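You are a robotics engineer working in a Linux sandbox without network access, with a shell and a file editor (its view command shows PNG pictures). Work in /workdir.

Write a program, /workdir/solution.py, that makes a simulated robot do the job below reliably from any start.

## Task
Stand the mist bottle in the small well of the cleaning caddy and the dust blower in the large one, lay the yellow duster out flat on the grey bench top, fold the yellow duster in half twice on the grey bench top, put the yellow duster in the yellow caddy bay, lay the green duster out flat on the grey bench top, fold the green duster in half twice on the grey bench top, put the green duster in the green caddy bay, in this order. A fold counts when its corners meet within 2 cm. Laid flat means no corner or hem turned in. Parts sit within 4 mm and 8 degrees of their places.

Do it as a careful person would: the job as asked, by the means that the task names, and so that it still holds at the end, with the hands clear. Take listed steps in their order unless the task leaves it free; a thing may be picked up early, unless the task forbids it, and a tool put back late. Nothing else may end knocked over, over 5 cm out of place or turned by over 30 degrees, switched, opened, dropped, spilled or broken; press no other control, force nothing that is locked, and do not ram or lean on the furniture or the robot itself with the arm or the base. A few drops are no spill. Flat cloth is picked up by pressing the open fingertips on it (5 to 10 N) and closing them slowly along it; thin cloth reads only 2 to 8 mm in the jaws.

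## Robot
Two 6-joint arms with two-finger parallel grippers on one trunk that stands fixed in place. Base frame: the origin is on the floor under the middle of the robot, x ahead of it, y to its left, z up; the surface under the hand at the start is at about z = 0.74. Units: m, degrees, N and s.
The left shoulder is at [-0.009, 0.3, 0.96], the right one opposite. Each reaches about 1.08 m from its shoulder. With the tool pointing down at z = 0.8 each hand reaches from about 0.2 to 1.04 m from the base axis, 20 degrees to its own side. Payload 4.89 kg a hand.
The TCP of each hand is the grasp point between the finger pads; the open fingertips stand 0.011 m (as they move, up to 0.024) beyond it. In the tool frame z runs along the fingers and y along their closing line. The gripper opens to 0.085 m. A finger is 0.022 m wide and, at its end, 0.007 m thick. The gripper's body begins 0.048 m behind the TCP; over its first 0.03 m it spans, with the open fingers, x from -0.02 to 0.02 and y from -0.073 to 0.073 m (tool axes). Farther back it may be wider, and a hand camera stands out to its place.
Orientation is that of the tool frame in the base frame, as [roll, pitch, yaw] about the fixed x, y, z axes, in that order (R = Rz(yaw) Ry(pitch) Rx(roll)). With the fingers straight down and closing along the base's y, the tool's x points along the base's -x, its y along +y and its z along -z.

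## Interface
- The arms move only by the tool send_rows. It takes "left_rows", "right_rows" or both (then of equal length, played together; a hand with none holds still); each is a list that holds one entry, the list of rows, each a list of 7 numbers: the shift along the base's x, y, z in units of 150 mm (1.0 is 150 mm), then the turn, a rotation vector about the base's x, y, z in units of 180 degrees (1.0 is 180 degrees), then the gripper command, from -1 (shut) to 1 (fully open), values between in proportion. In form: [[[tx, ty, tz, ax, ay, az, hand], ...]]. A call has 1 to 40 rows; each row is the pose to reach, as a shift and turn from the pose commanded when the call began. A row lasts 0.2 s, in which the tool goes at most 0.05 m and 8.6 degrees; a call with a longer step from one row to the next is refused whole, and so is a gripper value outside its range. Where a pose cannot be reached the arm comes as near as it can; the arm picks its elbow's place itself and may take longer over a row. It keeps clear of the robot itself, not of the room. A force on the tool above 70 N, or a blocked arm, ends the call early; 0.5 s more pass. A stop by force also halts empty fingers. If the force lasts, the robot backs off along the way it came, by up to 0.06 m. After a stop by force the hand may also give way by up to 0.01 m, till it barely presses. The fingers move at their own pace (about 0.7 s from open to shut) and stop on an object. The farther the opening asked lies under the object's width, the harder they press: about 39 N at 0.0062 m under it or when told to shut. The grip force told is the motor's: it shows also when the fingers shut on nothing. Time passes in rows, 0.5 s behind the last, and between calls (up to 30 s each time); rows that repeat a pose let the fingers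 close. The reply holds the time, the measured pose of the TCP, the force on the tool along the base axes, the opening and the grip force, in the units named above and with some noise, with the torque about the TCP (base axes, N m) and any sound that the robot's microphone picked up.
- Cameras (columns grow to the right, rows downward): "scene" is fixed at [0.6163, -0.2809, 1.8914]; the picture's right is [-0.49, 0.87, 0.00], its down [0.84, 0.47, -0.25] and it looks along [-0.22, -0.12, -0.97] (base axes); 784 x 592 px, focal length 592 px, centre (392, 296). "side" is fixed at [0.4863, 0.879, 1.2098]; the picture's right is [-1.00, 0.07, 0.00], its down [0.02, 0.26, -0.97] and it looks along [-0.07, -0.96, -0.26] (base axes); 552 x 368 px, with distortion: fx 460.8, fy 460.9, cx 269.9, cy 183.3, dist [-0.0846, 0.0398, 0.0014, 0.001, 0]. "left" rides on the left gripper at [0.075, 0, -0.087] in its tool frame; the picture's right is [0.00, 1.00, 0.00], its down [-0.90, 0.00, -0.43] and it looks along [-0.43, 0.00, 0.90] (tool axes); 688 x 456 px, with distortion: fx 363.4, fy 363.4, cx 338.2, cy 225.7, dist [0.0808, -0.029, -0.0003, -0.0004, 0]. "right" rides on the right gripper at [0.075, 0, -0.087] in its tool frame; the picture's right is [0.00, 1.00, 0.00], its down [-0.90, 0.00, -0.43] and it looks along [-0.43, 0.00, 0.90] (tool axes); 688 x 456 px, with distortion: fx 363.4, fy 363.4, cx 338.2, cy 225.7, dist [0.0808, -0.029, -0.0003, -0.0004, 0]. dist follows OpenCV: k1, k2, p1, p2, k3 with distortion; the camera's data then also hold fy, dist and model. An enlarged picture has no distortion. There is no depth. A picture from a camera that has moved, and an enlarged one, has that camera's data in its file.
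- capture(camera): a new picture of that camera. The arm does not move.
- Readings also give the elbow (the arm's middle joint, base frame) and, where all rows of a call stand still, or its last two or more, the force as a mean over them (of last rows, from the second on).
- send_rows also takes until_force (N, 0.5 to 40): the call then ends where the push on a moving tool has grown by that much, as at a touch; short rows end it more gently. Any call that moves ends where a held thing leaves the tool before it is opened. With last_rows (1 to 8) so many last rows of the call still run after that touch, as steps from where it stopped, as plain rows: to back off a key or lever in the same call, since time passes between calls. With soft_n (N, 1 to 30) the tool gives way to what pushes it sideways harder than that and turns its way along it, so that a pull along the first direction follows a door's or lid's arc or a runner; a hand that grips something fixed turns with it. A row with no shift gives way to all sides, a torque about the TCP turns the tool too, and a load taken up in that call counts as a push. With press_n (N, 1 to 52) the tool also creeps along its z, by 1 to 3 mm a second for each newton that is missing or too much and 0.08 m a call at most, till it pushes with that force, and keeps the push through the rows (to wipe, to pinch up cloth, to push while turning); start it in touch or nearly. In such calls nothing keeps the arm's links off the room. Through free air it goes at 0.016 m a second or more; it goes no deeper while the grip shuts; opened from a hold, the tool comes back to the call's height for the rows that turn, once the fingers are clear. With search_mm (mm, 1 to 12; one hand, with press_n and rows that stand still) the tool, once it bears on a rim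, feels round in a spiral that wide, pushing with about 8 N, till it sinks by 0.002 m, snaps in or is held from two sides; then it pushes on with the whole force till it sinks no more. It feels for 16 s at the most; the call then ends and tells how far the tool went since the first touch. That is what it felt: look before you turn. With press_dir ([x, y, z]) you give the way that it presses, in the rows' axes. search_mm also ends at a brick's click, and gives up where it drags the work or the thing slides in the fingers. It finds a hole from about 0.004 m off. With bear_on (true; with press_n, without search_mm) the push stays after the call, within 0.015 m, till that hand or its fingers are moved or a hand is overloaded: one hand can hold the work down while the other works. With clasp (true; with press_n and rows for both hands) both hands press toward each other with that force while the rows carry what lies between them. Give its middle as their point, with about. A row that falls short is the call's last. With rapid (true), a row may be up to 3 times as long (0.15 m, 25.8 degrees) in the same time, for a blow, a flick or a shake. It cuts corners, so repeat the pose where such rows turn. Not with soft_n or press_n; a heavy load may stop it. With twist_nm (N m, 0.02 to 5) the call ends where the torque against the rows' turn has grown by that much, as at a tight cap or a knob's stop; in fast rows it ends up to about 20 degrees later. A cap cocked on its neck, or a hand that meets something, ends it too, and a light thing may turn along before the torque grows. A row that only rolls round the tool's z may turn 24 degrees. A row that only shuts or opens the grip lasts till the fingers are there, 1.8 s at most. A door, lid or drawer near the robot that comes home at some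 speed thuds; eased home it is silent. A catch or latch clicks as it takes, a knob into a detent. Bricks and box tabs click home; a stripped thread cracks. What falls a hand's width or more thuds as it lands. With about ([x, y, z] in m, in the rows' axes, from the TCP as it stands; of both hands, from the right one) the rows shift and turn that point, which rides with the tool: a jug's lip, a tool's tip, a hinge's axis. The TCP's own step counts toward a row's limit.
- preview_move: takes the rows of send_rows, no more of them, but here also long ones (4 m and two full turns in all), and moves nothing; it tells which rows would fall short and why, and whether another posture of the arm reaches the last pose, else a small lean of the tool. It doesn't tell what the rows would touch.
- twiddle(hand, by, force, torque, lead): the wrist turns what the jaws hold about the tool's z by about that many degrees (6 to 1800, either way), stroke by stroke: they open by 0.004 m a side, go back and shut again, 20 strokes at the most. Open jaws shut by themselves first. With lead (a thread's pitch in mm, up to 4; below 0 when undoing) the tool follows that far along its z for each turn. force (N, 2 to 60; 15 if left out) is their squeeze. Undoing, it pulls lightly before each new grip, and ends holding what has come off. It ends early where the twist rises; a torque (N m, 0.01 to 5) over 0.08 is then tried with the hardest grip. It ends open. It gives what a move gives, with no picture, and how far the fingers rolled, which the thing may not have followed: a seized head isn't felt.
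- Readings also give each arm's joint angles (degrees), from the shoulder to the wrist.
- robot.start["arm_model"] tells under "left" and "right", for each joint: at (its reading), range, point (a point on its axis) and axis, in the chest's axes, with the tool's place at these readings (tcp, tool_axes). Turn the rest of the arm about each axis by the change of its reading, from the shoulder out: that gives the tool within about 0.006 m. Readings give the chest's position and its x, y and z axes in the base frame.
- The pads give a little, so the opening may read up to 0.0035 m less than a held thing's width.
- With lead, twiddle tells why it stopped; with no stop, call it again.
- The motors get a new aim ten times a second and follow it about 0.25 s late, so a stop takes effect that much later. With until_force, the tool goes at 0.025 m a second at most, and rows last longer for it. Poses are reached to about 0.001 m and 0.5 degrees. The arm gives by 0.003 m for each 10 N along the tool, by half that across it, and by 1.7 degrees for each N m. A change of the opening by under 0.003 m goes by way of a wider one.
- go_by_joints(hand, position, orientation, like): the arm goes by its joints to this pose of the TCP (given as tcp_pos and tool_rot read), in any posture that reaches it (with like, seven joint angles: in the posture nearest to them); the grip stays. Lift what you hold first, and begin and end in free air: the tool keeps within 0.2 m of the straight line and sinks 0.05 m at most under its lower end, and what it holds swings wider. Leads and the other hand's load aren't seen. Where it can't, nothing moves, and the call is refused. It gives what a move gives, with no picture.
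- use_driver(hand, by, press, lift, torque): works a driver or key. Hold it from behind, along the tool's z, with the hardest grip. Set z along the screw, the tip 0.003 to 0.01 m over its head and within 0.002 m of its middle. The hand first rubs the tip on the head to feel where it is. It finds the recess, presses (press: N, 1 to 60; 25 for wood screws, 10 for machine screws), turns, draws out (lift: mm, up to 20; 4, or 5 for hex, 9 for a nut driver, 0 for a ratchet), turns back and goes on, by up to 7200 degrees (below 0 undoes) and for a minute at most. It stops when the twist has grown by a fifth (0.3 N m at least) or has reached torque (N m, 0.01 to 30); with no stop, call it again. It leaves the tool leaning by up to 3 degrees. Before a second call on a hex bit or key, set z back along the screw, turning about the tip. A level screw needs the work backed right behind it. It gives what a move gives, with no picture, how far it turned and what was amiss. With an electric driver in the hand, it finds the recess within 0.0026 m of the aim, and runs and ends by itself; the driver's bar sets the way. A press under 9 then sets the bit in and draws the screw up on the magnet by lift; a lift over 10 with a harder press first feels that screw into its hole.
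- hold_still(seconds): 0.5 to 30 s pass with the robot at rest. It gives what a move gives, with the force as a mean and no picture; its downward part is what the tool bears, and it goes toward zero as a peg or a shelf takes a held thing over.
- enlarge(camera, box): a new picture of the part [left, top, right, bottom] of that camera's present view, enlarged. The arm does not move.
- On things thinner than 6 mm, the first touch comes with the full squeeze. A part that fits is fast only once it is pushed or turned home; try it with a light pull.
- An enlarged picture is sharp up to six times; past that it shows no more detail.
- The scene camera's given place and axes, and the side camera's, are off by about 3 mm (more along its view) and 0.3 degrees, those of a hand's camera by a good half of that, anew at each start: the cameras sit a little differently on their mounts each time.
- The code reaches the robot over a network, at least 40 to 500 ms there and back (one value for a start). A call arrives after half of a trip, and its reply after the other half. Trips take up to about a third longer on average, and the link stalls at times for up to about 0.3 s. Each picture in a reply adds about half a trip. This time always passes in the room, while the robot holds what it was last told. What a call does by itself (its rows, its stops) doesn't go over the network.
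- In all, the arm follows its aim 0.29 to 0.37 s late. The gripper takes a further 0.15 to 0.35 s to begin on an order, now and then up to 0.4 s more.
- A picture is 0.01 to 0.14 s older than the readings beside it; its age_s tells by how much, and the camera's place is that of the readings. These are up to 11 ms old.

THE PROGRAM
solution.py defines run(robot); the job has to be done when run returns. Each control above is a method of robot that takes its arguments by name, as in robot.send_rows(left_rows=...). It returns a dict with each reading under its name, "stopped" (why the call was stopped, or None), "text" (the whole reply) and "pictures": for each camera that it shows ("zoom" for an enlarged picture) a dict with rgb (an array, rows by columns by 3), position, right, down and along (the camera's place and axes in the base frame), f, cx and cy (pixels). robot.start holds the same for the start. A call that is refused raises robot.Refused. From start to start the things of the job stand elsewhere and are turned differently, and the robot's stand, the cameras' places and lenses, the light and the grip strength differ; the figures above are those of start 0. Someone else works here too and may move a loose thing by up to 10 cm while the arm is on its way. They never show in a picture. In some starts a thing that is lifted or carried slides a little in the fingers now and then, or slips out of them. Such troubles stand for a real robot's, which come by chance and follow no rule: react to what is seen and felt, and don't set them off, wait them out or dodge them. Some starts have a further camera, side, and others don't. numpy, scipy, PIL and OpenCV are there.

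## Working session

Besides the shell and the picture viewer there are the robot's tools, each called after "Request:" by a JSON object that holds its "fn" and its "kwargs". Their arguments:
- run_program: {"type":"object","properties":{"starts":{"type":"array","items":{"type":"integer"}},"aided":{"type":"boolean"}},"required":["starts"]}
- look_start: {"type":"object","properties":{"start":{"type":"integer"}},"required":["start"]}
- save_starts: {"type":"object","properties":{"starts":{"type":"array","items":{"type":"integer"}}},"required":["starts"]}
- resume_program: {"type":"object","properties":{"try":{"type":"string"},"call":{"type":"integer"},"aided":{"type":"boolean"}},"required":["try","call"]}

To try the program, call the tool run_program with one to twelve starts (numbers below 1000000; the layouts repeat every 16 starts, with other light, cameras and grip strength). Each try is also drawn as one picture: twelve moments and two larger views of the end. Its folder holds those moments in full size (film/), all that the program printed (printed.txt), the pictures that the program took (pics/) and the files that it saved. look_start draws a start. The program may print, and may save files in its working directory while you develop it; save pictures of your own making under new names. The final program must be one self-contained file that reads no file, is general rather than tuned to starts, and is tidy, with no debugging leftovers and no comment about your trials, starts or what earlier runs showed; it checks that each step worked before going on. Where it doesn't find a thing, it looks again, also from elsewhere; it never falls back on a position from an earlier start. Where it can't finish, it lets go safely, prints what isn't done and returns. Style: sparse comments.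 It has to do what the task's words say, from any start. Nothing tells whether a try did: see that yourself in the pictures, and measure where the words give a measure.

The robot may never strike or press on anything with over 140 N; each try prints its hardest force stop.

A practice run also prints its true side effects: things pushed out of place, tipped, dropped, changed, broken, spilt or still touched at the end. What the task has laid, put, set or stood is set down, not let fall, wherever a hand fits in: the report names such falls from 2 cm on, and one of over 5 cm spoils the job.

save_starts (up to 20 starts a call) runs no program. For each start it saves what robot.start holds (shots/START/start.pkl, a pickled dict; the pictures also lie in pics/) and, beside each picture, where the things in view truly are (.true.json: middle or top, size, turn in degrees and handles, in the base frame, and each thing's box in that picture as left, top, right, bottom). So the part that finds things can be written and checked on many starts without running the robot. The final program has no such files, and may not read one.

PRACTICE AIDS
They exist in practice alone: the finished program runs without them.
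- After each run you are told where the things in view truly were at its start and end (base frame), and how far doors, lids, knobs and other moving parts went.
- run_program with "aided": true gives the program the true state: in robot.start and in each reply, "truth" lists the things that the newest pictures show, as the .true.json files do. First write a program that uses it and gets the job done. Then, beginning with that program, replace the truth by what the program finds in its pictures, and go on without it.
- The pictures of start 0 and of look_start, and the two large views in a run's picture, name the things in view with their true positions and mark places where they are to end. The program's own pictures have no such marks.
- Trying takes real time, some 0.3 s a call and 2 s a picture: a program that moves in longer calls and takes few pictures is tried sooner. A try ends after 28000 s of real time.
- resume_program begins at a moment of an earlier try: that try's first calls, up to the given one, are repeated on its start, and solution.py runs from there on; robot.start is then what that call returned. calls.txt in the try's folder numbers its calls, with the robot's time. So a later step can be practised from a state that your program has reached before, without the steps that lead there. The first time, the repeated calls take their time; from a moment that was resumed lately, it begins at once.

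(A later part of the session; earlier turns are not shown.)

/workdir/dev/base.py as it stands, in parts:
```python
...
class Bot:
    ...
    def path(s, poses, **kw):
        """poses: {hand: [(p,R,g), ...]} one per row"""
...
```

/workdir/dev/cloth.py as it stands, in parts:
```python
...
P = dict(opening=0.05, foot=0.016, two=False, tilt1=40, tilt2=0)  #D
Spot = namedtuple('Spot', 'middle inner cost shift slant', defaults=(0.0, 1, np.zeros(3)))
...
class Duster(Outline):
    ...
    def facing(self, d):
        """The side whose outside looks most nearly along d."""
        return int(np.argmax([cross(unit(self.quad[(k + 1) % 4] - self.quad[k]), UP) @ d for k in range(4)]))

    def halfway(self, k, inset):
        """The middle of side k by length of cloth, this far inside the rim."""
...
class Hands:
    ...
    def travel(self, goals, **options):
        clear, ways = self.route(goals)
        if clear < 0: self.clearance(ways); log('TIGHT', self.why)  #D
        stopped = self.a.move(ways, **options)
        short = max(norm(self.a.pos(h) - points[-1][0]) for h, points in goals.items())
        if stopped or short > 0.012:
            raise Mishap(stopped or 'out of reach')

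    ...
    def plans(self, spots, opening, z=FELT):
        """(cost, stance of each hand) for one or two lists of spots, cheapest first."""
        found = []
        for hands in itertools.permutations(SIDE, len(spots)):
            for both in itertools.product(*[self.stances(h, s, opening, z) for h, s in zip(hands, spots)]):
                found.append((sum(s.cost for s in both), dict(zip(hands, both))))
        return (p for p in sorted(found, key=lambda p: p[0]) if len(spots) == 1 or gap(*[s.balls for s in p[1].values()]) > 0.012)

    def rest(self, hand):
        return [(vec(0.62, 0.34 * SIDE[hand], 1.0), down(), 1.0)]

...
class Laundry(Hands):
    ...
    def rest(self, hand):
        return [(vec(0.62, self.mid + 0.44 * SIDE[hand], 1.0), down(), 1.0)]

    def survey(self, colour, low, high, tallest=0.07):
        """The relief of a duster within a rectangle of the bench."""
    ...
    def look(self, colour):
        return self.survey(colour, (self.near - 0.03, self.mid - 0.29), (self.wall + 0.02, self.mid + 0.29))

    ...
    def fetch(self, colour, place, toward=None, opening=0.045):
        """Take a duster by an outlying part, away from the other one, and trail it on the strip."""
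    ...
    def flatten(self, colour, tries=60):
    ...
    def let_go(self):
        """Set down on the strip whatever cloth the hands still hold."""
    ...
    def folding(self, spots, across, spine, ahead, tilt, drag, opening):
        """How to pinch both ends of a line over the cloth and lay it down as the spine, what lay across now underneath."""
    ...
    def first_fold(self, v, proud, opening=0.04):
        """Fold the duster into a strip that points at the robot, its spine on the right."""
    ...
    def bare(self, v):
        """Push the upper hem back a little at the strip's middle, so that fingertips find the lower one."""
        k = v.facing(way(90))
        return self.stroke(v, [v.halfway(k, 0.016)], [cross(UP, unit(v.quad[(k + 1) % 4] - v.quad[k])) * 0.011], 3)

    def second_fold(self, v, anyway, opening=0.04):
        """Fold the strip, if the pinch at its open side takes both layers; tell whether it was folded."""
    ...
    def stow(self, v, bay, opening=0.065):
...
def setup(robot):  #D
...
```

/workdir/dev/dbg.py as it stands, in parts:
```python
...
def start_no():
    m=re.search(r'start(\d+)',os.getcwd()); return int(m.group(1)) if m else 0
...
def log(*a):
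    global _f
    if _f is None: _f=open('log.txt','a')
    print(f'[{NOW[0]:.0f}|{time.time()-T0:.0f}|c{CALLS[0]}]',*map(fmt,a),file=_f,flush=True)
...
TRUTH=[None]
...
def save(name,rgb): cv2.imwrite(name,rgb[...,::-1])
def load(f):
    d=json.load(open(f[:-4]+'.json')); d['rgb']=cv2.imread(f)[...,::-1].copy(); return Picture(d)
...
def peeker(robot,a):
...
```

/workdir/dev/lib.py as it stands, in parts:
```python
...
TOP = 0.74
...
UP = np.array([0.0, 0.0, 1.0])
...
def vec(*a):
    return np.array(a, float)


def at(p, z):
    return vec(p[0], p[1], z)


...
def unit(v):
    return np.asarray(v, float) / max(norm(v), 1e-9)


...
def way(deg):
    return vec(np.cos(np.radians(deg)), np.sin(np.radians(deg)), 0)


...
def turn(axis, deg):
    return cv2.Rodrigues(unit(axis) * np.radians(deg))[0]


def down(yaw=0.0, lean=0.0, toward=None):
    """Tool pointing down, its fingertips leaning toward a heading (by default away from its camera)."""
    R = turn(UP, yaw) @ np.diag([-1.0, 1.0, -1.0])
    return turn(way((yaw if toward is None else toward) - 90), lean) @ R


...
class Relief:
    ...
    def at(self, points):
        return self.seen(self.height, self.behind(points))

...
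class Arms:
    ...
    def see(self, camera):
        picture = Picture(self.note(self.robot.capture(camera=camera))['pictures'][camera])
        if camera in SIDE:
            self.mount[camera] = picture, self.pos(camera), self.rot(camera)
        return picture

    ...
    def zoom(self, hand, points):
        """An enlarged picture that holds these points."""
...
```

```bash
cd /workdir; sed -n 420,700p dev/cloth.py
```

```text
        """Hang what both hands hold, draw it taut, swing it out and lay it down with the held side leading."""
        a = self.a
        spin, top, steps = self.lifting(plan, opening)
        self.carry(*steps, speed=0.2)
        if (a.force('right') - a.force('left'))[1] < 4:
            a.move({h: [pose] for h, pose in self.abreast(plan, top, 0.38, spin).items()}, speed=0.025, until_force=2.5)
        d, pull = norm(self.tips('left') - self.tips('right')), (a.force('right') - a.force('left'))[1] / 2
        log('taut', d, 'pull', pull, 'spin', spin, 'away', away, a.width('left'), a.width('right'))  #D
        self.check(SIDE)
        d -= 0.003 + max(pull, 0) * 0.001
        inner = {h: turn(UP, spin) @ s.inner for h, s in plan.items()}
        foot = 0.022 + opening * max(abs(u[0]) for u in inner.values())
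        if away != flip:
            ahead, start, back, end = 1, self.near + 0.23, self.near - 0.01, self.wall - 0.025 - foot
        else:
            ahead, start, back, end = -1, self.near + 0.05, self.wall - 0.06, self.near + 0.012 + foot
        while self.room.gap(np.vstack([body(h, p, R) for h, (p, R, _) in self.abreast(plan, vec(back, self.mid, TOP + 0.28), d, spin).items()])) < 0.01 and back > self.near:
            back -= 0.005
        steps = [self.abreast(plan, vec(x, self.mid, TOP + z), d, spin)
                 for x, z in ((start, 0.31), (back, 0.285), (end - 0.03 * ahead, 0.04), (end + 0.008 * ahead, 0.03), (end, 0.012))]
        level = {h: self.level(h, vec(end, self.mid + SIDE[h] * (d / 2 - 0.006), FELT + 0.003), s.yaw + spin, s.lean) for h, s in plan.items()}
        opened = {h: (p - inner[h] * (opening / 2 + 0.006), R, jaw(opening)) for h, (p, R, _) in level.items()}
        neat = (not flip and max(abs(R[2, 1]) for _, R, _ in level.values()) < 0.04
                and self.clearance({h: [level[h], opened[h]] for h in SIDE}, steps[-2]) > 0)
        self.carry(steps[0], speed=0.15)
        self.carry(*steps[1:4], speed=0.55, rapid=True)
        self.carry(level if neat else steps[4], speed=0.08)
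        log('laid', neat, state(a, 'left'), state(a, 'right'))  #D
        if neat:
            self.unpinch(inner, opening, 0.006)
        else:
            a.move({h: [(None, None, jaw(0.025))] for h in SIDE})
        return d

    def shake_out(self, v, widest, flip, opening=0.05):
        """Spread the cloth from two holds no wider apart than given, or else trail it from one; tell the width."""
        choice = self.choose(v, opening, widest)
        if choice:
            self.mark(v, 'spread', choice[0])  #D
            self.pinch(choice[0], opening)
            return self.spread(*choice, opening, flip)
        holds = v.holds()
        for i in sorted(holds, key=lambda i: -holds[i] - 3 * norm(v.xy[i] - v.middle) - 0.3 * self.chance.random()):
            for _, plan in itertools.islice(self.plans([v.spots(i, opening)], opening), 6):
                (hand, stance), = plan.items()
                if self.route(self.above(plan, opening))[0] > 0:
                    self.mark(v, 'trail', plan)  #D
                    self.pinch(plan, opening)
                    self.trail(hand, opening, -np.sign(stance.R[:, 1] @ stance.inner))
                    return 0.0
        raise Mishap('no hold within reach')

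    def stroke(self, v, places, slides, force):
        """Press shut fingertips on one or two places and slide them, or hold fast with no slide; tell whether the arms could."""
        a = self.a
        spots = [[Spot(p, way(heading(u) + x), 0.1 * (x != 0)) for x in (0, 45, -45, 90)] for p, u in zip(places, slides)]
        for _, plan in itertools.islice(self.plans(spots, 0.0), 20):
            above = self.above(plan, 0.0)
            slide = {h: slides[int(norm(s.middle - places[0]) > 1e-6)] for h, s in plan.items()}
            start = {h: (*above[h][-1][:2], SHUT) for h in SIDE}
            if self.clearance({h: [(start[h][0] + slide[h] - UP * 0.005,)] for h in plan}, start) > 0 and self.route(above)[0] > 0:
                self.mark(v, 'stroke', plan)  #D
                self.travel(above)
                moving = [h for h in plan if slide[h].any()]
                for h in set(plan) - set(moving):
                    self.press([h], 3 * force, press_dir=[0, 0, -1], bear_on=True)
                self.press(moving, force, press_dir=[0, 0, -1])
                a.move({h: [(a.pos(h) + slide[h],)] for h in moving}, speed=0.025, press_n=force, press_dir=[0, 0, -1])
                log('drawn' if len(moving) == 2 else 'brush' if len(plan) == 2 else 'bare', slides, *[state(a, h) for h in plan])  #D
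                a.move({h: [(a.pos(h) + UP * 0.025,)] for h in plan})
                return True
        log('cannot draw')  #D
        return False

    def draw_out(self, v, pair):
        """Slide two corners to where those of a flat duster would lie."""
        ends = np.array([v.tips[k] + unit(v.square.mean(0) - v.square[k]) * (0.016 if v.keen[k] > KEEN else 0.035) for k in pair])
        apart = unit(ends[1] - ends[0])
        slides = v.square[pair,] - v.tips[pair,]
        slides += np.outer((-0.5, 0.5), apart) * (v.slack(*pair) + 0.006) - np.outer(slides @ apart, apart)
        x = (v.tips[pair,] + slides)[:, 0]
        slides[:, 0] += max(0, self.near + 0.02 - x.min()) - max(0, x.max() - self.wall + 0.03)
        return self.stroke(v, ends, slides, 4)

    def smooth(self, v):
        for first in sorted(itertools.combinations(range(4), 2), key=lambda pair: -v.slack(*pair))[:3]:
            if self.draw_out(v, first):
                rest = tuple(k for k in range(4) if k not in first)
                if v.slack(*rest) > 0.012:
                    self.draw_out(v, rest)
                return True
        return False

    def brush(self, v, k, angles):
        """Hold the duster's middle and brush outward over corner k, which opens it if it is turned up."""
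        depth, out = np.clip(v.blunt[k], 0.008, 0.04), unit(v.square[k] - v.square.mean(0))
        for angle in angles:
            u = turn(UP, angle * np.sign(out[0] * out[1])) @ out
            start = v.tips[k] - out * depth - u * 0.018
            if self.stroke(v, [start, start - u * 0.15], [u * (2 * depth + 0.032), 0 * u], 5):
                return True
        return False

    def flatten(self, colour, tries=60):
        strokes, brushed, rounds, idle, best, width = 0, 0, 0, 0, 0.0, 0.0
        for _ in range(tries):
            try:
                v = self.look(colour)
                if v.flat(np.clip(rounds / 16 - 0.2, 0, 1)):
                    return v
                flip = False
                if v.share > 0.8 and v.sides.min() > SIZE - 0.075:
                    strokes, rounds, k = strokes + 1, rounds + 1, int(np.argmin(v.keen - 1000 * v.blunt * (v.keen < KEEN)))
                    if v.keen[k] < KEEN and (strokes > 1 or v.share > 0.94):
                        brushed += 1
                        flip = brushed > 2
                        if not flip and self.brush(v, k, (0, 20, 35) if brushed == 1 else (35, -20, 0)):
                            continue
                    if not flip and strokes <= (3 if v.wavy > 0.022 else 6) and self.smooth(v):
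                        continue
                diagonal = width > 0.25 and v.share < 0.6
                idle = 0 if v.share > best + 0.05 else idle + (not diagonal or idle == 0)
                strokes, brushed, best = 0, 0, max(best, v.share)
                stuck = idle > (1 if v.share < 0.6 else 3) and v.share < 0.8
                widest = 0.8 * np.ptp(v.xy[:, 1]) if diagonal else 0.315 if v.share > 0.38 else 1.0
                if flip: log('FLIP')  #D
                width = self.shake_out(v, 0 if stuck else widest, flip)
                if flip or not width:
                    best, idle = 0.0, 0
            except Mishap as e:
                log('MISHAP', e, state(self.a, 'left'), state(self.a, 'right'))  #D
                self.let_go()
                if 'sight' in str(e): break  #D
            if time.time() - T0 > P.get('limit', 1e9): break  #D

    def let_go(self):
        """Set down on the strip whatever cloth the hands still hold."""
        a = self.a
        raised = [h for h in SIDE if self.holding(h) and self.tips(h)[2] > TOP + 0.06]
        if len(raised) == 1:
            a.move(self.route({OTHER[raised[0]]: self.rest(OTHER[raised[0]])})[1])
            try:
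                return self.trail(raised[0], 0.04, SIDE[raised[0]])
            except Mishap:
                pass
        a.move({h: [self.held(h, at(self.tips(h), min(self.tips(h)[2], TOP + 0.03)), a.rot(h)) if self.holding(h) else (),
                    (None, None, max(a.grip[h], jaw(0.03)))] for h in SIDE})

    def laying(self, plan, spin, spine, ahead, length, tilt, drag, z=TOP):
        """The steps that lift a pinched fold, turn it by spin, and lay it down with its spine leading."""
        middle = sum(s.middle for s in plan.values()) / len(plan)
        hung = at(spine - ahead * (length + 0.02 + drag), z + length + 0.03)
        steps = [(at(middle, hung[2]), 0, 0), ((at(middle, hung[2]) + hung) / 2, 0.5, 0), (hung, 1, 0),
                 (at(spine - ahead * (length + 0.01 + 0.4 * drag), z + length - 0.005 - drag / 8), 1, 0.2),
                 (at(spine - ahead * 0.025, z + 0.03), 1, 0.8), (at(spine, z + 0.012), 1, 1)]
        return [{h: self.held(h, p + turn(UP, spin * f) @ (s.middle - middle), turn(cross(UP, ahead), tilt * g) @ turn(UP, spin * f) @ s.R)
                 for h, s in plan.items()} for p, f, g in steps]

    def lay(self, plan, course):
        """Lift what is pinched, draw its ridge taut, lay it down and slip the fingers off it."""
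        a = self.a
        self.carry(course(plan)[0], speed=0.1)
        if len(plan) == 2:
            apart = unit((self.tips('left') - self.tips('right')) * XY)
            before = norm(self.tips('left') - self.tips('right'))  #D
            a.move({h: [(a.pos(h) + apart * SIDE[h] * 0.012,)] for h in plan}, speed=0.008, until_force=1.5)
            log('tauten', norm(self.tips('left') - self.tips('right')) - before, (a.force('right') - a.force('left')) @ apart / 2)  #D
        steps = course({h: s._replace(middle=self.tips(h) * XY) for h, s in plan.items()})
        for h in plan: log('hung', state(a, h))  #D
        P.get('peek', lambda: 0)()  #D
        self.carry(*steps[1:3], speed=0.12, hold=2)
        self.carry(*steps[3:], speed=0.1)
        for h in plan: log('laid', state(a, h))  #D
        a.move({h: [(a.pos(h) + UP * 0.012 * abs(a.rot(h)[2, 1]), None, jaw(0.028))] for h in plan}, speed=0.1)
        a.move({h: [(a.pos(h) - a.rot(h)[:, 2] * 0.04 + UP * 0.01,)] for h in plan}, speed=0.1)

    def folding(self, spots, across, spine, ahead, tilt, drag, opening):
        """How to pinch both ends of a line over the cloth and lay it down as the spine, what lay across now underneath."""
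        spin, options = wrap(heading(ahead) - heading(across)), []
        for (cost, plan), part in itertools.product(itertools.islice(self.plans([[s] for s in spots], opening), 40), (1, 0.6, 0.2)):
            course = functools.partial(self.laying, spin=spin, spine=spine, ahead=ahead, length=SIZE / 2 - opening / 2, tilt=tilt * part, drag=drag)
            steps = course(plan)
            bent = max(degrees(step[h][1] @ (turn(UP, spin * f) @ s.R).T) for step, f in zip(steps, (0, 0.5, 1)) for h, s in plan.items())
            if all(-160 < stretch(h, *step[h][:2])[1] < 168 for step in steps for h in plan):
                options.append((cost + bent / 15 - part, plan, course, steps))
        for _, plan, course, steps in sorted(options, key=lambda option: option[0]):
            if self.clearance({h: [s[h] for s in steps] for h in plan}, steps[0]) > 0 and self.route(self.above(plan, opening))[0] > 0:
                log('tilt', course.keywords['tilt'], _, {h: (s.yaw, s.lean) for h, s in plan.items()}, [round(degrees(s[h][1] @ plan[h].R.T)) for h in plan for s in steps[2::3]])  #D
                return plan, course
        raise Mishap('the fold is out of reach')

    def first_fold(self, v, proud, opening=0.04):
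        """Fold the duster into a strip that points at the robot, its spine on the right."""
        k = v.facing(way(-90))
        ends = [v.halfway(k + j, 0.014) for j in (1, 3)]
        across = unit(cross(ends[0] - ends[1], UP))
        plan, course = self.folding([Spot(p - across * proud / 2, across, 0, 0) for p in ends], across,
                                    vec(self.near + 0.165, self.mid - 0.07, 0), way(-90), 20, 0.07, opening)
        self.mark(v, 'fold', plan)  #D
        self.pinch(plan, opening, force=9)
        self.lay(plan, course)

    def bare(self, v):
        """Push the upper hem back a little at the strip's middle, so that fingertips find the lower one."""
        k = v.facing(way(90))
        return self.stroke(v, [v.halfway(k, 0.016)], [cross(UP, unit(v.quad[(k + 1) % 4] - v.quad[k])) * 0.011], 3)

    def second_fold(self, v, anyway, opening=0.04):
        """Fold the strip, if the pinch at its open side takes both layers; tell whether it was folded."""
        k = v.facing(way(-90))
        spine, edge = v.halfway(k, 0.0), v.halfway(k + 2, 0.0)
        u = unit(spine - edge)
        across = cross(u, UP)
        spots = [Spot(spine - u * 0.009, across, 0, 0, -u * 0.13), Spot(edge + u * 0.013, across, 0, 0, u * 0.33)]
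        plan, course = self.folding(spots, across, vec(self.near + 0.04, self.mid, 0), way(180), P['tilt2'], 0.07, opening)
        self.mark(v, 'fold', plan)  #D
        hand = min(plan, key=lambda h: norm(plan[h].middle - edge))
        self.pinch({hand: plan[hand]}, opening, force=9)
        log('CATCH', self.a.width(hand))  #D
        if self.a.width(hand) < 0.003 and not anyway:
            self.unpinch({hand: 0 * u}, opening)
            return False
        self.pinch({OTHER[hand]: plan[OTHER[hand]]}, opening, force=9, alone=False)
        self.lay(plan, course)
        return True

    def stow(self, v, bay, opening=0.065):
        k = v.facing(way(180))
        inner = cross(UP, unit(v.quad[(k + 1) % 4] - v.quad[k]))
        _, plan = next(self.plans([[Spot(v.halfway(k, 0.02), inner)]], opening, FELT + 0.006))
        self.mark(v, 'stow', plan); log('stance', {h: (s.yaw, s.lean) for h, s in plan.items()})  #D
        self.pinch(plan, opening, FELT + 0.006, force=9)
        plan, ahead = {h: s._replace(middle=self.tips(h) * XY) for h, s in plan.items()}, way(180)
        self.lay(plan, functools.partial(self.laying, spin=-heading(inner), spine=bay + ahead * 0.05, ahead=ahead, length=0.11, tilt=0, drag=0, z=TOP + 0.01))


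def setup(robot):  #D
    import glob  #D
    T = {}  #D
    for f in glob.glob(f'/workdir/shots/{start_no() % 16}/pics/*.true.json'):  #D
        for t in json.load(open(f))['things']: T[t['name']] = t  #D
    for t in robot.start.get('truth', []): T[t['name']] = t  #D
    cx, cy, _ = T['grey bench top']['top']; tub = T['cloth tub']  #D
    room = Room(walls=[block((cx + 0.89, 0), (1, 3), 0, 3)], tub=frame(tub['centre'], tub['size'][:2], tub['yaw'], 0.79, 0.015),  #D
                basket=[block((cx - 0.138, cy + 0.559), (0.45, 0.29), 0, 0.815), block((cx - 0.138, cy + 0.559), (0.38, 0.22), 0, 0.845)],  #D
                caddy=[b for x in (-1, 1) for b in frame((cx - 0.16 + x * 0.0965, cy + 0.035), (0.195, 0.195), 0, 0.766, 0.004)])  #D
    for n in ('mist bottle', 'dust blower'):  #D
        if n in T and T[n]['centre'][2] > 0.78: room[n] = [block(T[n]['centre'], (0, 0), 0, 0.865, 0.03)]  #D
    w = Laundry(Arms(robot), room, cx + 0.035, cx + 0.39, min(0.0, cy + 0.23))  #D
    return w, T  #D
```

```bash
cd /workdir; cat solution.py; cat dev/fake.py; cat dev/dbg.py; cat dev/story.py; cat dev/pick.py dev/corn.py dev/montage.py
```

```text
import sys; sys.path.insert(0,'/workdir/dev')
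from cloth import *
def shot(a,h,name,points=None):
    p=a.see(h) if points is None else a.zoom(h,points)
    pickle.dump((p.data,TRUTH[0]),open(name+'.pkl','wb')); save(name+'.png',p.rgb)
def aim(target,dist,yaw,pitch):
    R=down(yaw,pitch-25.5); along=R@unit(vec(-.43,0,.9))
    return target-along*dist-R@vec(.075,0,-.087),R,1.0
@guarded
def run(robot):
    w,T=setup(robot); a=w.a; P['limit']=2000; P['tilt2']=20; P['peek']=peeker(robot,a)
    cx,cy,_=T['grey bench top']['top']
    bays=[at(T[n]['top'],0) for n in ('yellow caddy bay','green caddy bay')]
    bays=[b for b in bays if all(np.abs(b[:2]-T[n]['centre'][:2]).max()>0.11 for n in ('mist bottle','dust blower') if n in T)]
    colour='yellow'; place=np.array(T[colour+' duster']['centre'])
    for k in range(1 if os.environ.get('FAKE') else 6):
        if time.time()-T0>P['limit']-400: return
        log('STEP',colour)
        for _ in range(3*(place is not None)):
            try: w.fetch(colour,place); break
            except Mishap as e: log('MISHAP',e); w.let_go()
        place=None
        v=w.flatten(colour)
        if not v: return
        try:
            e=(0.009,0.013)[(start_no()//2+k)%2]; log('FOLD',e)
            w.first_fold(v,e); v=w.look(colour)
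            w.second_fold(v); v=w.look(colour)
            c=at(v.middle,TOP)
            w.travel({'left':[aim(c,0.36,-20,52)],'right':w.rest('right')},hold=2)
            shot(a,'left',f'F{w.n:02d}',[c+vec(x,y,0)*0.085 for x in(-1,1) for y in(-1,1)])
            w.stow(v,bays[0]); log('STOW',bays[0]); v=w.survey(colour,bays[0][:2]-0.13,bays[0][:2]+0.13); place=bays[0]
            c=at(v.middle,TOP); w.travel({'left':[aim(c,0.36,-45,35)],'right':w.rest('right')},hold=2)
            shot(a,'left',f'G{w.n:02d}',[c+vec(x,y,0)*0.085 for x in(-1,1) for y in(-1,1)])
        except Mishap as e: log('MISHAP',e); w.let_go()
"""Kinematic stand-in for smoke tests: python3 dev/fake.py layout"""
import sys,os,pickle,json,glob,runpy,copy
sys.path.insert(0,'/workdir/dev'); os.environ['FAKE']='1'
from lib import *
L=int(sys.argv[1]); d=f'/tmp/fake/000_start{L}'; os.system(f'rm -rf {d}; mkdir -p {d}'); os.chdir(d)
class Refused(Exception): pass
class Fake:
    Refused=Refused
    def __init__(s):
        s.start=pickle.load(open(f'/workdir/shots/{L%16}/start.pkl','rb')); T={}
        for f in glob.glob(f'/workdir/shots/{L%16}/pics/*.true.json'):
            for t in json.load(open(f))['things']: T[t['name']]=t
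        s.start['truth']=list(T.values()); s.cx=T['grey bench top']['top'][0]; s.mid=min(0,T['grey bench top']['top'][1]+0.23)
        s.p={h:np.array(s.start[h+'_tcp_pos']) for h in SIDE}; s.R={h:Rot.from_euler('xyz',s.start[h+'_tool_rot'],degrees=True).as_matrix() for h in SIDE}
        s.start['pictures']={k:v for k,v in s.start['pictures'].items()}
        s.w={h:0.085 for h in SIDE}; s.t=0; s.k=0; s.rng=np.random.default_rng(L)
        s.tex=blur(s.rng.normal(size=(1500,1500)).astype(np.float32),1.2)*0.15+1; s.tex=np.maximum(s.tex,0.5)
    def reply(s,**kw):
        r={'stopped':None,'text':'','time_s':s.t,'pictures':{}}
        for h in SIDE:
            r.update({h+'_tcp_pos':s.p[h].round(4).tolist(),h+'_tool_rot':Rot.from_matrix(s.R[h]).as_euler('xyz',degrees=True).round(1).tolist(),h+'_force':[0,0,0],h+'_moment':[0,0,0],h+'_grip_width':max(s.w[h],0.003),h+'_finger_force':40*(s.w[h]<0.003)})
        return {**r,**kw}
    def send_rows(s,left_rows=None,right_rows=None,**kw):
        json.dumps([left_rows,right_rows,kw]); n=set()
        for h,rows in (('left',left_rows),('right',right_rows)):
            if not rows: continue
            rows=np.array(rows[0]); n.add(len(rows)); assert 1<=len(rows)<=40 and np.abs(rows[:,6]).max()<=1
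            full=np.vstack([np.zeros(7),rows]); k=3 if kw.get('rapid') else 1
            assert np.linalg.norm(np.diff(full[:,:3],axis=0),axis=1).max()*0.15<=0.0501*k,'step'
            rs=Rot.from_rotvec(full[:,3:6]*np.pi); assert np.degrees((rs[1:]*rs[:-1].inv()).magnitude()).max()<=8.61*k,'turn'
            if kw.get('until_force'): rows=rows[:max(1,len(rows)//6)]
            for r in rows:
                p=s.p[h]+r[:3]*0.15; R=Rot.from_rotvec(r[3:6]*np.pi).as_matrix()@s.R[h]; sp,ro=stretch(h,p,R)
                if sp>0.82 or abs(ro)>175: print('  far',h,p.round(3),round(sp,3),round(ro)); break
            r=rows[-1]; s.p[h]=s.p[h]+r[:3]*0.15; s.R[h]=Rot.from_rotvec(r[3:6]*np.pi).as_matrix()@s.R[h]; s.w[h]=(r[6]+1)*0.0425
        assert len(n)==1; s.t+=0.7+0.2*n.pop()
        g=gap(*[body(h,s.p[h],s.R[h],s.w[h]) for h in SIDE])
        if g<0: print('  arms close',g,s.p)
        if kw.get('press_n'): s.k+=1
        return s.reply()
    def hold_still(s,seconds): s.t+=seconds; return s.reply()
    def pic(s,c,box=None):
        if c not in SIDE: return s.start['pictures'][c]
        R=s.R[c]; d=dict(position=s.p[c]+R@vec(.075,0,-.087),right=R@vec(0,1,0),down=R@unit(vec(-.9,0,-.43)),along=R@unit(vec(-.43,0,.9)),f=363.4,cx=338.2,cy=225.7,rgb=None)
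        if box:
            k=688/(box[2]-box[0]); d.update(f=363.4*k,cx=(338.2-box[0])*k,cy=(225.7-box[1])*k)
        uv=np.stack(np.meshgrid(np.arange(688.),np.arange(456.)),-1); P=Picture(d).onto(uv,0.743)
        rng=np.random.default_rng(L*100+s.k); q=np.array([[-1,-1],[1,-1],[1,1],[-1,1]])*0.145
        q=q*(1-rng.random((4,1))*rng.choice([0.03,0.15,0.3,0.7]))+vec(s.cx+0.21,-0.02)
        log=open('log.txt').read() if os.path.exists('log.txt') else ''; log=log[log.rfind('STEP'):]; green=log.startswith('STEP green')
        if log.count('tilt ')==1: q=np.array([[-.52,-1],[.52,-1],[.52,1],[-.52,1]])@turn(UP,-42)[:2,:2]*0.145+vec(s.cx+0.2,s.mid+0.025)
        if log.count('tilt ')==2: q=np.array([[-1,-1],[1,-1],[1,1],[-1,1]])@turn(UP,-42)[:2,:2]*0.075+vec(s.cx+0.187,s.mid+0.03)
        if 'trail' not in log: q=np.array([way(x)[:2] for x in range(0,360,30)])*0.08+next(t['centre'][:2] for t in s.start['truth'] if t['name']==('green' if green else 'yellow')+' duster')
        if 'STOW' in log: q=np.array([[-1,-1],[1,-1],[1,1],[-1,1]])*0.07+eval(log[log.index('STOW')+5:].split()[0])[:2]
        cell=lambda p:(np.asarray(p)[...,:2]+vec(0,1))*750
        m=np.zeros((1500,1500),np.uint8); cv2.fillPoly(m,[cell(q).astype(np.int32)],1)
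        u=cell(P).astype(np.float32); T=cv2.remap(s.tex*m,u[...,0],u[...,1],1)[...,None]
        d['rgb']=np.clip(np.where(T>0.4,T*(vec(60,150,80) if green else vec(190,160,40)),150),0,255).astype(np.uint8); return d
    def capture(s,camera): return s.reply(pictures={camera:s.pic(camera)})
    def enlarge(s,camera,box): json.dumps(box); return s.reply(pictures={'zoom':s.pic(camera,box)})
f=Fake(); runpy.run_path('/workdir/solution.py')['run'](f); print('ok',L,round(f.t))
import sys,os,re,time,json,pickle
sys.path.insert(0,'/workdir/dev')
from lib import *
import lib
_f=None; T0=time.time(); CALLS=[0]; NOW=[0.0]
def start_no():
    m=re.search(r'start(\d+)',os.getcwd()); return int(m.group(1)) if m else 0
def fmt(x):
    if isinstance(x,np.ndarray): return np.array2string(x,precision=3,suppress_small=True,separator=',').replace(' ','').replace('\n','')
    if isinstance(x,(float,np.floating)): return f'{x:.4g}'
    if isinstance(x,(list,tuple)): return '('+' '.join(map(fmt,x))+')'
    if isinstance(x,dict): return '{'+' '.join(f'{k}:{fmt(v)}' for k,v in x.items())+'}'
    return str(x)
def log(*a):
    global _f
    if _f is None: _f=open('log.txt','a')
    print(f'[{NOW[0]:.0f}|{time.time()-T0:.0f}|c{CALLS[0]}]',*map(fmt,a),file=_f,flush=True)
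KNOWN=('time_s','left_','right_','chest','left joints allow','right joints allow')
TRUTH=[None]
def note(self,r):
    CALLS[0]+=1
    if 'truth' in r: TRUTH[0]=r['truth']
    if 'left_tcp_pos' in r:
        self.now=r; NOW[0]=r['time_s']
        for l in r['text'].split('\n'):
            if not l.startswith(KNOWN) and 'as much as was asked' not in l and l.strip(): log('   note:',l[:200])
    return r
lib.Arms.note=note
def thing(name,truth=None):
    return next((t for t in (truth or TRUTH[0] or []) if t['name']==name),None)
def state(a,h):
    r=a.now; return f"{h} {r[h+'_tcp_pos']} {r[h+'_tool_rot']} F{r.get(h+'_mean force',r[h+'_force'])} w={r[h+'_grip_width']} ff={r[h+'_finger_force']}"
def save(name,rgb): cv2.imwrite(name,rgb[...,::-1])
def load(f):
    d=json.load(open(f[:-4]+'.json')); d['rgb']=cv2.imread(f)[...,::-1].copy(); return Picture(d)
def draw(r,marks=(),top=0.03,ticks=True):
    col=cv2.applyColorMap(np.clip(r.height/top*255,0,255).astype(np.uint8),cv2.COLORMAP_TURBO)[...,::-1].copy()
    col[~r.sure]=col[~r.sure]//2; col[~r.mask]=0
    im=r.rgb.copy(); g=r.grid
    if ticks:
        for x in np.arange(0,1.2,0.05):
            for y in np.arange(-1,1,0.05):
                u=g.cell(vec(x,y)).astype(int); cv2.circle(im,tuple(map(int,u)),1,(255,0,0),-1)
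                if abs(x)<1e-6: cv2.putText(im,f'{y:.2f}',(int(u[0])-14,12),0,0.35,(255,0,0))
                if abs(y)<1e-6: cv2.putText(im,f'{x:.2f}',(2,int(u[1])+4),0,0.35,(255,0,0))
    for m in marks:
        if m[0]=='o': cv2.circle(im,tuple(map(int,g.cell(m[1]))),5,m[2],1)
        if m[0]=='l': cv2.line(im,tuple(map(int,g.cell(m[1]))),tuple(map(int,g.cell(m[2]))),m[3],2)
        if m[0]=='t': cv2.putText(im,m[2],tuple(map(int,g.cell(m[1]))),0,0.7,(0,0,255),2)
        if m[0]=='T': cv2.putText(im,m[2],tuple(map(int,g.cell(m[1]))),0,0.9,(0,0,255),2)
    return np.hstack([im,col])

def guarded(f):
    def run(robot):
        try: f(robot)
        except Exception:
            import traceback
            log('CRASH',traceback.format_exc())
            if os.environ.get('FAKE'): raise
            print('crash, see log')
    return run

def peeker(robot,a):
    n=[0]
    def peek(points=None):
        cam='side' if 'side' in robot.start['pictures'] else 'scene'
        pic=Picture(robot.start['pictures'][cam]); c=at(a.pos('right')+vec(0,0.04,0),0.84) if points is None else points
        uv=pic.project(c); H,W=pic.rgb.shape[:2]; w=0.22*pic.f[0]/norm(c-pic.pos); h=w*H/W
        m=np.clip(uv,[w,h],[W-w,H-h]); box=[int(x) for x in (m[0]-w,m[1]-h,m[0]+w,m[1]+h)]
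        n[0]+=1; save(f'P{n[0]:02d}.png',a.note(robot.enlarge(camera=cam,box=box))['pictures']['zoom']['rgb'])
    return peek
import sys,glob,re
run=sys.argv[1]
for d in sorted(glob.glob(f'/workdir/runs/{run}_start*'),key=lambda d:int(re.findall(r'\d+',d)[-1])):
    if len(sys.argv)>2 and d.split('start')[-1] not in sys.argv[2].split(','): continue
    out=[]
    for l in open(d+'/log.txt'):
        w=l.split()
        if len(w)<2: continue
        if w[1]=='look': out.append(f"[{w[2][1:]}:{float(w[5]):.2f}]")
        elif w[1]=='taut': out.append(f"{float(w[2])*100:.0f}{'+' if w[8]=='True' else '-'}")
        elif w[1]=='kind' and w[2]!='A': out[-1]+=w[2]
        elif w[1]=='drawn': out.append('d')
        elif w[1]=='rub': out.append('r')
        elif w[1]=='MISHAP': out.append('M('+' '.join(w[2:7])[:22]+')')
        elif w[1] in('tilt','TRIAL','AGAIN','TIGHT','CRASH','cannot','trail','FOLD','STEP'): out.append(w[1]+(w[2] if w[1] in('tilt','STEP','FOLD') else ''))
    print(d.split('start')[-1],l.split()[0],' '.join(out).replace('trail','T'))
import sys,cv2,numpy as np
# pick.py run cols width start:L ...   (picture over height map, cropped to the cloth)
run,cols,w=sys.argv[1],int(sys.argv[2]),int(sys.argv[3]); ims=[]; both='rgb' not in sys.argv
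for x in sys.argv[4:]:
    if ':' not in x: continue
    s,ls=x.split(':')
    for l in ls.split(','):
        im=cv2.imread(f'/workdir/runs/{run}_start{s}/L{int(l):02d}.png'); W=im.shape[1]//2
        ys,xs=np.nonzero(im[:,W:].max(2)); m=(int((xs.min()+xs.max())/2),int((ys.min()+ys.max())/2)); n=int(max(np.ptp(xs),np.ptp(ys)))+40
        a,b=[cv2.resize(cv2.getRectSubPix(np.ascontiguousarray(x),(n,n),m),(w,w),interpolation=cv2.INTER_AREA) for x in (im[:,:W],im[:,W:])]
        cv2.putText(a,f'{s}:{l}',(4,w-5),0,0.5,(255,255,255),1); ims.append(np.vstack([a,b]) if both else a)
ims+=[ims[0]*0]*(-len(ims)%cols)
cv2.imwrite('/tmp/m.png',np.vstack([np.hstack(ims[i:i+cols]) for i in range(0,len(ims),cols)]))
import sys; sys.path.insert(0,'/workdir/dev')
from mkset import *
# corn.py run start:L,L ... : the worst corner of each look, enlarged
ims=[]
for x in sys.argv[2:]:
    s,ls=x.split(':')
    for l in ls.split(','):
        d=f'/workdir/runs/{sys.argv[1]}_start{s}'; v=Duster(relief(d,f'L{int(l):02d}'))
        k=int(np.argmax(v.blunt))
        c=v.tips[k]+(v.square.mean(0)-v.square[k])*0.05
        pic=Picture(pickle.load(open(f'{d}/L{int(l):02d}.pkl','rb'))[0]); g=Grid(c[:2]-0.045,c[:2]+0.045,0.09/220)
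        im=cv2.resize(pic.sample(g.points(TOP+0.003)),(220,220)); im=np.clip((im.astype(float)-im.mean())*1.8+140,0,255).astype(np.uint8)
        cv2.putText(im,f'{s}:{l} k{k} {v.blunt[k]*1000:.0f}',(4,215),0,0.5,(255,255,255),1); ims.append(im)
ims+=[ims[0]*0]*(-len(ims)%9)
save('/tmp/m.png',np.vstack([np.hstack(ims[i:i+9]) for i in range(0,len(ims),9)]))
import sys, cv2, numpy as np
def montage(files, out, cols=3, scale=1.0, labels=None):
    ims=[]
    for i,f in enumerate(files):
        im=cv2.imread(f) if isinstance(f,str) else f.copy()
        im=cv2.resize(im,None,fx=scale,fy=scale,interpolation=cv2.INTER_AREA if scale<1 else cv2.INTER_CUBIC)
        lab=labels[i] if labels else (f[-26:] if isinstance(f,str) else str(i))
        cv2.putText(im,lab,(4,14),0,0.5,(255,0,255),1)
        ims.append(im)
    h=max(i.shape[0] for i in ims); w=max(i.shape[1] for i in ims)
    rows=(len(ims)+cols-1)//cols
    M=np.zeros((rows*h,cols*w,3),np.uint8)
    for i,im in enumerate(ims):
        r,c=divmod(i,cols); M[r*h:r*h+im.shape[0],c*w:c*w+im.shape[1]]=im
    cv2.imwrite(out,M)
if __name__=='__main__':
    montage(sys.argv[4:],sys.argv[1],int(sys.argv[2]),float(sys.argv[3]))
```

```bash
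cd /workdir; cat > solution.py <<'EOF'
import sys; sys.path.insert(0,'/workdir/dev')
from cloth import *
def shot(a,h,name,points=None):
    p=a.see(h) if points is None else a.zoom(h,points)
    pickle.dump((p.data,TRUTH[0]),open(name+'.pkl','wb')); save(name+'.png',p.rgb)
def aim(target,dist,yaw,pitch):
    R=down(yaw,pitch-25.5); along=R@unit(vec(-.43,0,.9))
    return target-along*dist-R@vec(.075,0,-.087),R,1.0
def close(w,name,c,dist,yaw,pitch,half):
    try:
        w.travel({'left':[aim(c,dist,yaw,pitch)],'right':w.rest('right')},hold=2)
    except Mishap as e: log('noview',e)
    shot(w.a,'left',f'{name}{w.n:02d}',[c+vec(x,y,0)*half for x in(-1,1) for y in(-1,1)])
@guarded
def run(robot):
    w,T=setup(robot); a=w.a; P['limit']=2200; P['tilt2']=25; P['peek']=peeker(robot,a)
    cx,cy,_=T['grey bench top']['top']
    bays=[at(T[n]['top'],0) for n in ('yellow caddy bay','green caddy bay')]
    bays=[b for b in bays if all(np.abs(b[:2]-T[n]['centre'][:2]).max()>0.11 for n in ('mist bottle','dust blower') if n in T)]
    colour='yellow'; place=np.array(T[colour+' duster']['centre']); toward=None
    for k in range(1 if os.environ.get('FAKE') else 6):
        if time.time()-T0>P['limit']-400: return
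        log('STEP',colour)
        for _ in range(3*(place is not None)):
            try: w.fetch(colour,place,toward); break
            except Mishap as e: log('MISHAP',e); w.let_go()
        place=None
        v=w.flatten(colour)
        if not v: return
        try:
            var=(start_no()//16+k)%3; log('FOLD',var)
            w.first_fold(v,0.017 if var==0 else 0.010); v=w.look(colour)
            close(w,'E',v.halfway(v.facing(way(90)),0)+UP*TOP,0.33,-90,55,0.06)
            for i in range(3):
                if i or var:
                    w.bare(v); v=w.look(colour)
                    close(w,'E',v.halfway(v.facing(way(90)),0)+UP*TOP,0.33,-90,55,0.06)
                if w.second_fold(v,i==2): break
                v=w.look(colour)
            v=w.look(colour)
            close(w,'F',at(v.middle,TOP),0.36,-90,52,0.085)
            w.stow(v,bays[0]); log('STOW',bays[0]); v=w.survey(colour,bays[0][:2]-0.13,bays[0][:2]+0.13); place=bays[0]; toward=way(45)
            close(w,'G',at(v.middle,TOP),0.36,-100,40,0.085)
        except Mishap as e: log('MISHAP',e); w.let_go()
EOF
python3 - <<'EOF'
import re
s=open('/workdir/dev/fake.py').read()
s=s.replace("q=np.array([[-.52,-1],[.52,-1],[.52,1],[-.52,1]])@turn(UP,-42)[:2,:2]*0.145+vec(s.cx+0.2,s.mid+0.025)","q=np.array([[-1,-.52],[1,-.52],[1,.52],[-1,.52]])*0.145+vec(s.cx+0.2,s.mid)")
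s=s.replace("if log.count('tilt ')==2: q=np.array([[-1,-1],[1,-1],[1,1],[-1,1]])@turn(UP,-42)[:2,:2]*0.075+vec(s.cx+0.187,s.mid+0.03)","if log.count('tilt ')>=2: q=np.array([[-1,-1],[1,-1],[1,1],[-1,1]])*0.075+vec(s.cx+0.145,s.mid)")
s=s.replace("max(s.w[h],0.003)","max(s.w[h],0.0034)")
open('/workdir/dev/fake.py','w').write(s)
s=open('/workdir/dev/story.py').read()
s=s.replace("elif w[1]=='rub': out.append('r')","elif w[1] in('brush','bare','FLIP','STOW'): out.append(w[1])\n        elif w[1]=='CATCH': out.append(f'C{float(w[2])*1000:.1f}')")
open('/workdir/dev/story.py','w').write(s)
EOF
for L in 0 2; do python3 dev/fake.py $L 2>&1 | tail -8; done; cat /tmp/fake/000_start0/log.txt | cut -c1-220 | tail -50
```

```text
ok 0 88
  far left [0.712 0.076 0.873] 0.677 179
ok 2 256
[0|0|c0] STEP yellow
[5|1|c4] look L01 right area 0.2284 sides [0.148,0.154,0.157,0.148] top 0.003964 wavy 0.02075 blunt [0.025,0.026,0.031,0.028] keen [23.,27.,22.,21.] corners ()
[11|3|c8] pressed right [0.5306, -0.7305, 0.7786] [-180.0, 0.0, -162.2] F[0, 0, 0] w=0.04499999999999999 ff=0
[14|3|c9] pinched right [0.5306, -0.7305, 0.7786] [-180.0, 0.0, -162.2] F[0, 0, 0] w=0.0034 ff=40
[18|3|c10] lifted right [0.5306, -0.7306, 1.2336] [180.0, 0.0, -162.2] F[0, 0, 0] w=0.0034 ff=40
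[18|3|c10] trail right 1
[30|4|c16] look L02 right area 0.8172 sides [0.267,0.269,0.26,0.257] top 0.004734 wavy 0.002318 blunt [0.001,0.001,0.001,0.003] keen [79.,75.,78.,81.] corners (1 1 0.9982 0.9653)
[40|5|c21] drawn [[0.022,0.025,0.],[-0.026,-0.021,0.]] left [0.9826, 0.1166, 0.7731] [-180.0, 16.0, -175.4] F[0, 0, 0] w=0.0034 ff=40 right [0.7192, -0.1548, 0.7712] [180.0, -0.0, 173.5] F[0, 0, 0] w=0.0034 ff=40
[48|5|c27] drawn [[-0.011,0.009,0.],[0.009,-0.01,0.]] left [0.7162, 0.1195, 0.7712] [-180.0, 0.0, -174.4] F[0, 0, 0] w=0.0034 ff=40 right [0.9802, -0.1513, 0.7731] [180.0, 16.0, 176.9] F[0, 0, 0] w=0.0034 ff=40
[54|7|c32] look L03 right area 0.7767 sides [0.275,0.27,0.241,0.242] top 0.004814 wavy 0.002382 blunt [0.002,0.001,0.001,0.002] keen [84.,80.,87.,51.] corners (1 1 1 0.7394)
[54|8|c32] option 2.383 [0.72,0.115] [0.723,-0.154] 13 2.299
[54|8|c32] option 2.356 [0.993,0.115] [0.72,0.115] 13 2.299
[61|8|c36] pressed left [0.7513, 0.0882, 0.7695] [-180.0, -8.0, -135.9] F[0, 0, 0] w=0.05 ff=0
[61|8|c36] pressed right [0.7498, -0.123, 0.7682] [-180.0, -0.0, 138.4] F[0, 0, 0] w=0.05 ff=0
[63|8|c37] pinched left [0.7687, 0.0703, 0.7695] [-180.0, -8.0, -135.9] F[0, 0, 0] w=0.0034 ff=40
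[63|8|c37] pinched right [0.7664, -0.1043, 0.7682] [-180.0, -0.0, 138.4] F[0, 0, 0] w=0.0034 ff=40
[71|8|c39] taut 0.2017 pull 0 spin -0.09122 away False 0.0034 0.0034
[76|9|c42] laid True left [0.7541, 0.0957, 0.7704] [-180.0, -8.0, -136.0] F[0, 0, 0] w=0.0034 ff=40 right [0.7517, -0.0934, 0.7692] [-180.0, -0.0, 138.2] F[0, 0, 0] w=0.0034 ff=40
[80|9|c45] landed left [0.7541, 0.0957, 0.7704] [-180.0, -8.0, -136.0] F[0, 0, 0] w=0.0034 ff=40
[80|9|c45] landed right [0.7517, -0.0934, 0.7692] [-180.0, -0.0, 138.2] F[0, 0, 0] w=0.0034 ff=40
[82|9|c46] unpinched left [0.7322, 0.1177, 0.7675] [-180.0, -8.0, -136.0] F[0, 0, 0] w=0.05 ff=0
[82|9|c46] unpinched right [0.7311, -0.1165, 0.7663] [-180.0, -0.0, 138.2] F[0, 0, 0] w=0.05 ff=0
[87|11|c50] look L04 right area 0.9777 sides [0.286,0.286,0.286,0.289] top 0.003968 wavy 0.004372 blunt [0.001,0.001,0.002,0.001] keen [86.,74.,77.,73.] corners (1 1 1 1)
[87|11|c50] FOLD 0
[87|11|c50] MISHAP the fold is out of reach
```

```bash
cd /workdir; cat > /tmp/f4.py <<'EOF'
import sys,os; sys.path.insert(0,'/workdir/dev')
os.makedirs('/tmp/x/000_start0',exist_ok=True); os.chdir('/tmp/x/000_start0')
from cloth import *
import cloth,dbg
def world(L):
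    class R: pass
    r=R(); r.start=pickle.load(open(f'/workdir/shots/{L}/start.pkl','rb'))
    cloth.start_no=lambda:L
    w,T=setup(r)
    for h in SIDE:
        p,Rr,g=w.rest(h)[0]; w.a.now[h+'_tcp_pos']=p; w.a.now[h+'_tool_rot']=[180,0,180]
    return w,T
if __name__=='__main__':
  for L in (0,2,3,4,12,13,14):
    w,T=world(L); print(L,w.near,w.wall,w.mid)
    for xc in (w.near+0.155,w.near+0.175,w.near+0.19):
        ends=[vec(xc+s*0.131,w.mid,0) for s in (1,-1)]; across=vec(0,-1,0)
        spots=[Spot(p,across,0,0) for p in ends]
        pl=list(itertools.islice(w.plans([[s] for s in spots],0.04),40))
        try:
            plan,c=w.folding(spots,across,vec(w.near+0.165,w.mid-0.07,0),way(-90),20,0.07,0.04); res=({h:(round(s.yaw),s.lean,s.middle[0].round(2)) for h,s in plan.items()},c.keywords['tilt'])
        except Mishap: res=('FAIL',getattr(w,'why',None))
        print('  ',round(xc,3),len(pl),res)
EOF
python3 /tmp/f4.py
```

```text
0 0.683 1.038 0.0
   0.838 6 ('FAIL', ((0.15259075129820565, -0.04341336728252974, 0.34936243590123983, -0.25393255749111787), array([0.70177563, 0.145     , 0.9131437 ]), array([0.96524564, 0.14424999, 0.87573266])))
   0.858 1 ('FAIL', ((0.15259075129820576, -0.04341336728252974, 0.34936243590123983, -0.25393255749111787), array([0.70177563, 0.145     , 0.9131437 ]), array([0.96524564, 0.14424999, 0.87573266])))
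   0.873 0 ('FAIL', ((0.15259075129820576, -0.04341336728252974, 0.34936243590123983, -0.25393255749111787), array([0.70177563, 0.145     , 0.9131437 ]), array([0.96524564, 0.14424999, 0.87573266])))
2 0.633 0.988 0.0
   0.788 13 ({'left': (0, 16, np.float64(0.92)), 'right': (0, 32, np.float64(0.66))}, 20)
   0.808 10 ({'left': (0, 16, np.float64(0.94)), 'right': (0, 32, np.float64(0.68))}, 20)
   0.823 3 ({'left': (0, 24, np.float64(0.95)), 'right': (0, 32, np.float64(0.69))}, 12.0)
3 0.683 1.038 -0.047000000000000014
   0.838 6 ('FAIL', ((-0.005907626143344058, 0.05131051209585858, 0.325023844403819, 0.022175114885564784), array([0.70177563, 0.098     , 0.9131437 ]), array([0.96285314, 0.09428982, 0.91192598])))
   0.858 4 ('FAIL', ((-0.005907626143344058, 0.05131051209585858, 0.325023844403819, 0.022175114885564784), array([0.70177563, 0.098     , 0.9131437 ]), array([0.96285314, 0.09428982, 0.91192598])))
   0.873 1 ('FAIL', ((-0.013264691012885022, 0.05153713962927931, 0.325023844403819, 0.016982015423896213), array([0.70177563, 0.098     , 0.9131437 ]), array([0.96251101, 0.09574965, 0.91185303])))
4 0.683 1.038 0.0
   0.838 2 ('FAIL', ((-0.032646778217988136, 0.05390916463999696, 0.27953853566836573, 0.029369008152672182), array([0.70486648, 0.10875   , 0.91663725]), array([0.95958453, 0.10439355, 0.91013156])))
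   0.858 1 ('FAIL', ((0.15259075129820576, -0.04341336728252974, 0.34936243590123983, -0.25393255749111787), array([0.70177563, 0.145     , 0.9131437 ]), array([0.96524564, 0.14424999, 0.87573266])))
   0.873 0 ('FAIL', ((0.15259075129820576, -0.04341336728252974, 0.34936243590123983, -0.25393255749111787), array([0.70177563, 0.145     , 0.9131437 ]), array([0.96524564, 0.14424999, 0.87573266])))
12 0.633 0.988 0.0
   0.788 8 ({'left': (0, 16, np.float64(0.92)), 'right': (0, 24, np.float64(0.66))}, 12.0)
   0.808 13 ({'left': (0, 16, np.float64(0.94)), 'right': (0, 32, np.float64(0.68))}, 20)
   0.823 6 ({'left': (0, 24, np.float64(0.95)), 'right': (0, 32, np.float64(0.69))}, 12.0)
13 0.683 1.038 -0.047000000000000014
   0.838 2 ('FAIL', ((-0.018113977347601798, 0.05131051209585858, 0.30098117471415287, 0.022175114885564784), array([0.70444891, 0.098     , 0.91508595]), array([0.96285314, 0.09428982, 0.91192598])))
   0.858 2 ('FAIL', ((-0.018113977347601798, 0.05131051209585858, 0.30098117471415287, 0.022175114885564784), array([0.70444891, 0.098     , 0.91508595]), array([0.96285314, 0.09428982, 0.91192598])))
   0.873 0 ('FAIL', ((-0.018113977347601798, 0.05131051209585858, 0.30098117471415287, 0.022175114885564784), array([0.70444891, 0.098     , 0.91508595]), array([0.96285314, 0.09428982, 0.91192598])))
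14 0.683 1.038 0.0
   0.838 8 ({'left': (0, 24, np.float64(0.97)), 'right': (0, 40, np.float64(0.71))}, 4.0)
   0.858 1 ('FAIL', ((0.15259075129820576, -0.04341336728252974, 0.34936243590123983, -0.25393255749111787), array([0.70177563, 0.145     , 0.9131437 ]), array([0.96524564, 0.14424999, 0.87573266])))
   0.873 0 ('FAIL', ((0.15259075129820576, -0.04341336728252974, 0.34936243590123983, -0.25393255749111787), array([0.70177563, 0.145     , 0.9131437 ]), array([0.96524564, 0.14424999, 0.87573266])))
```

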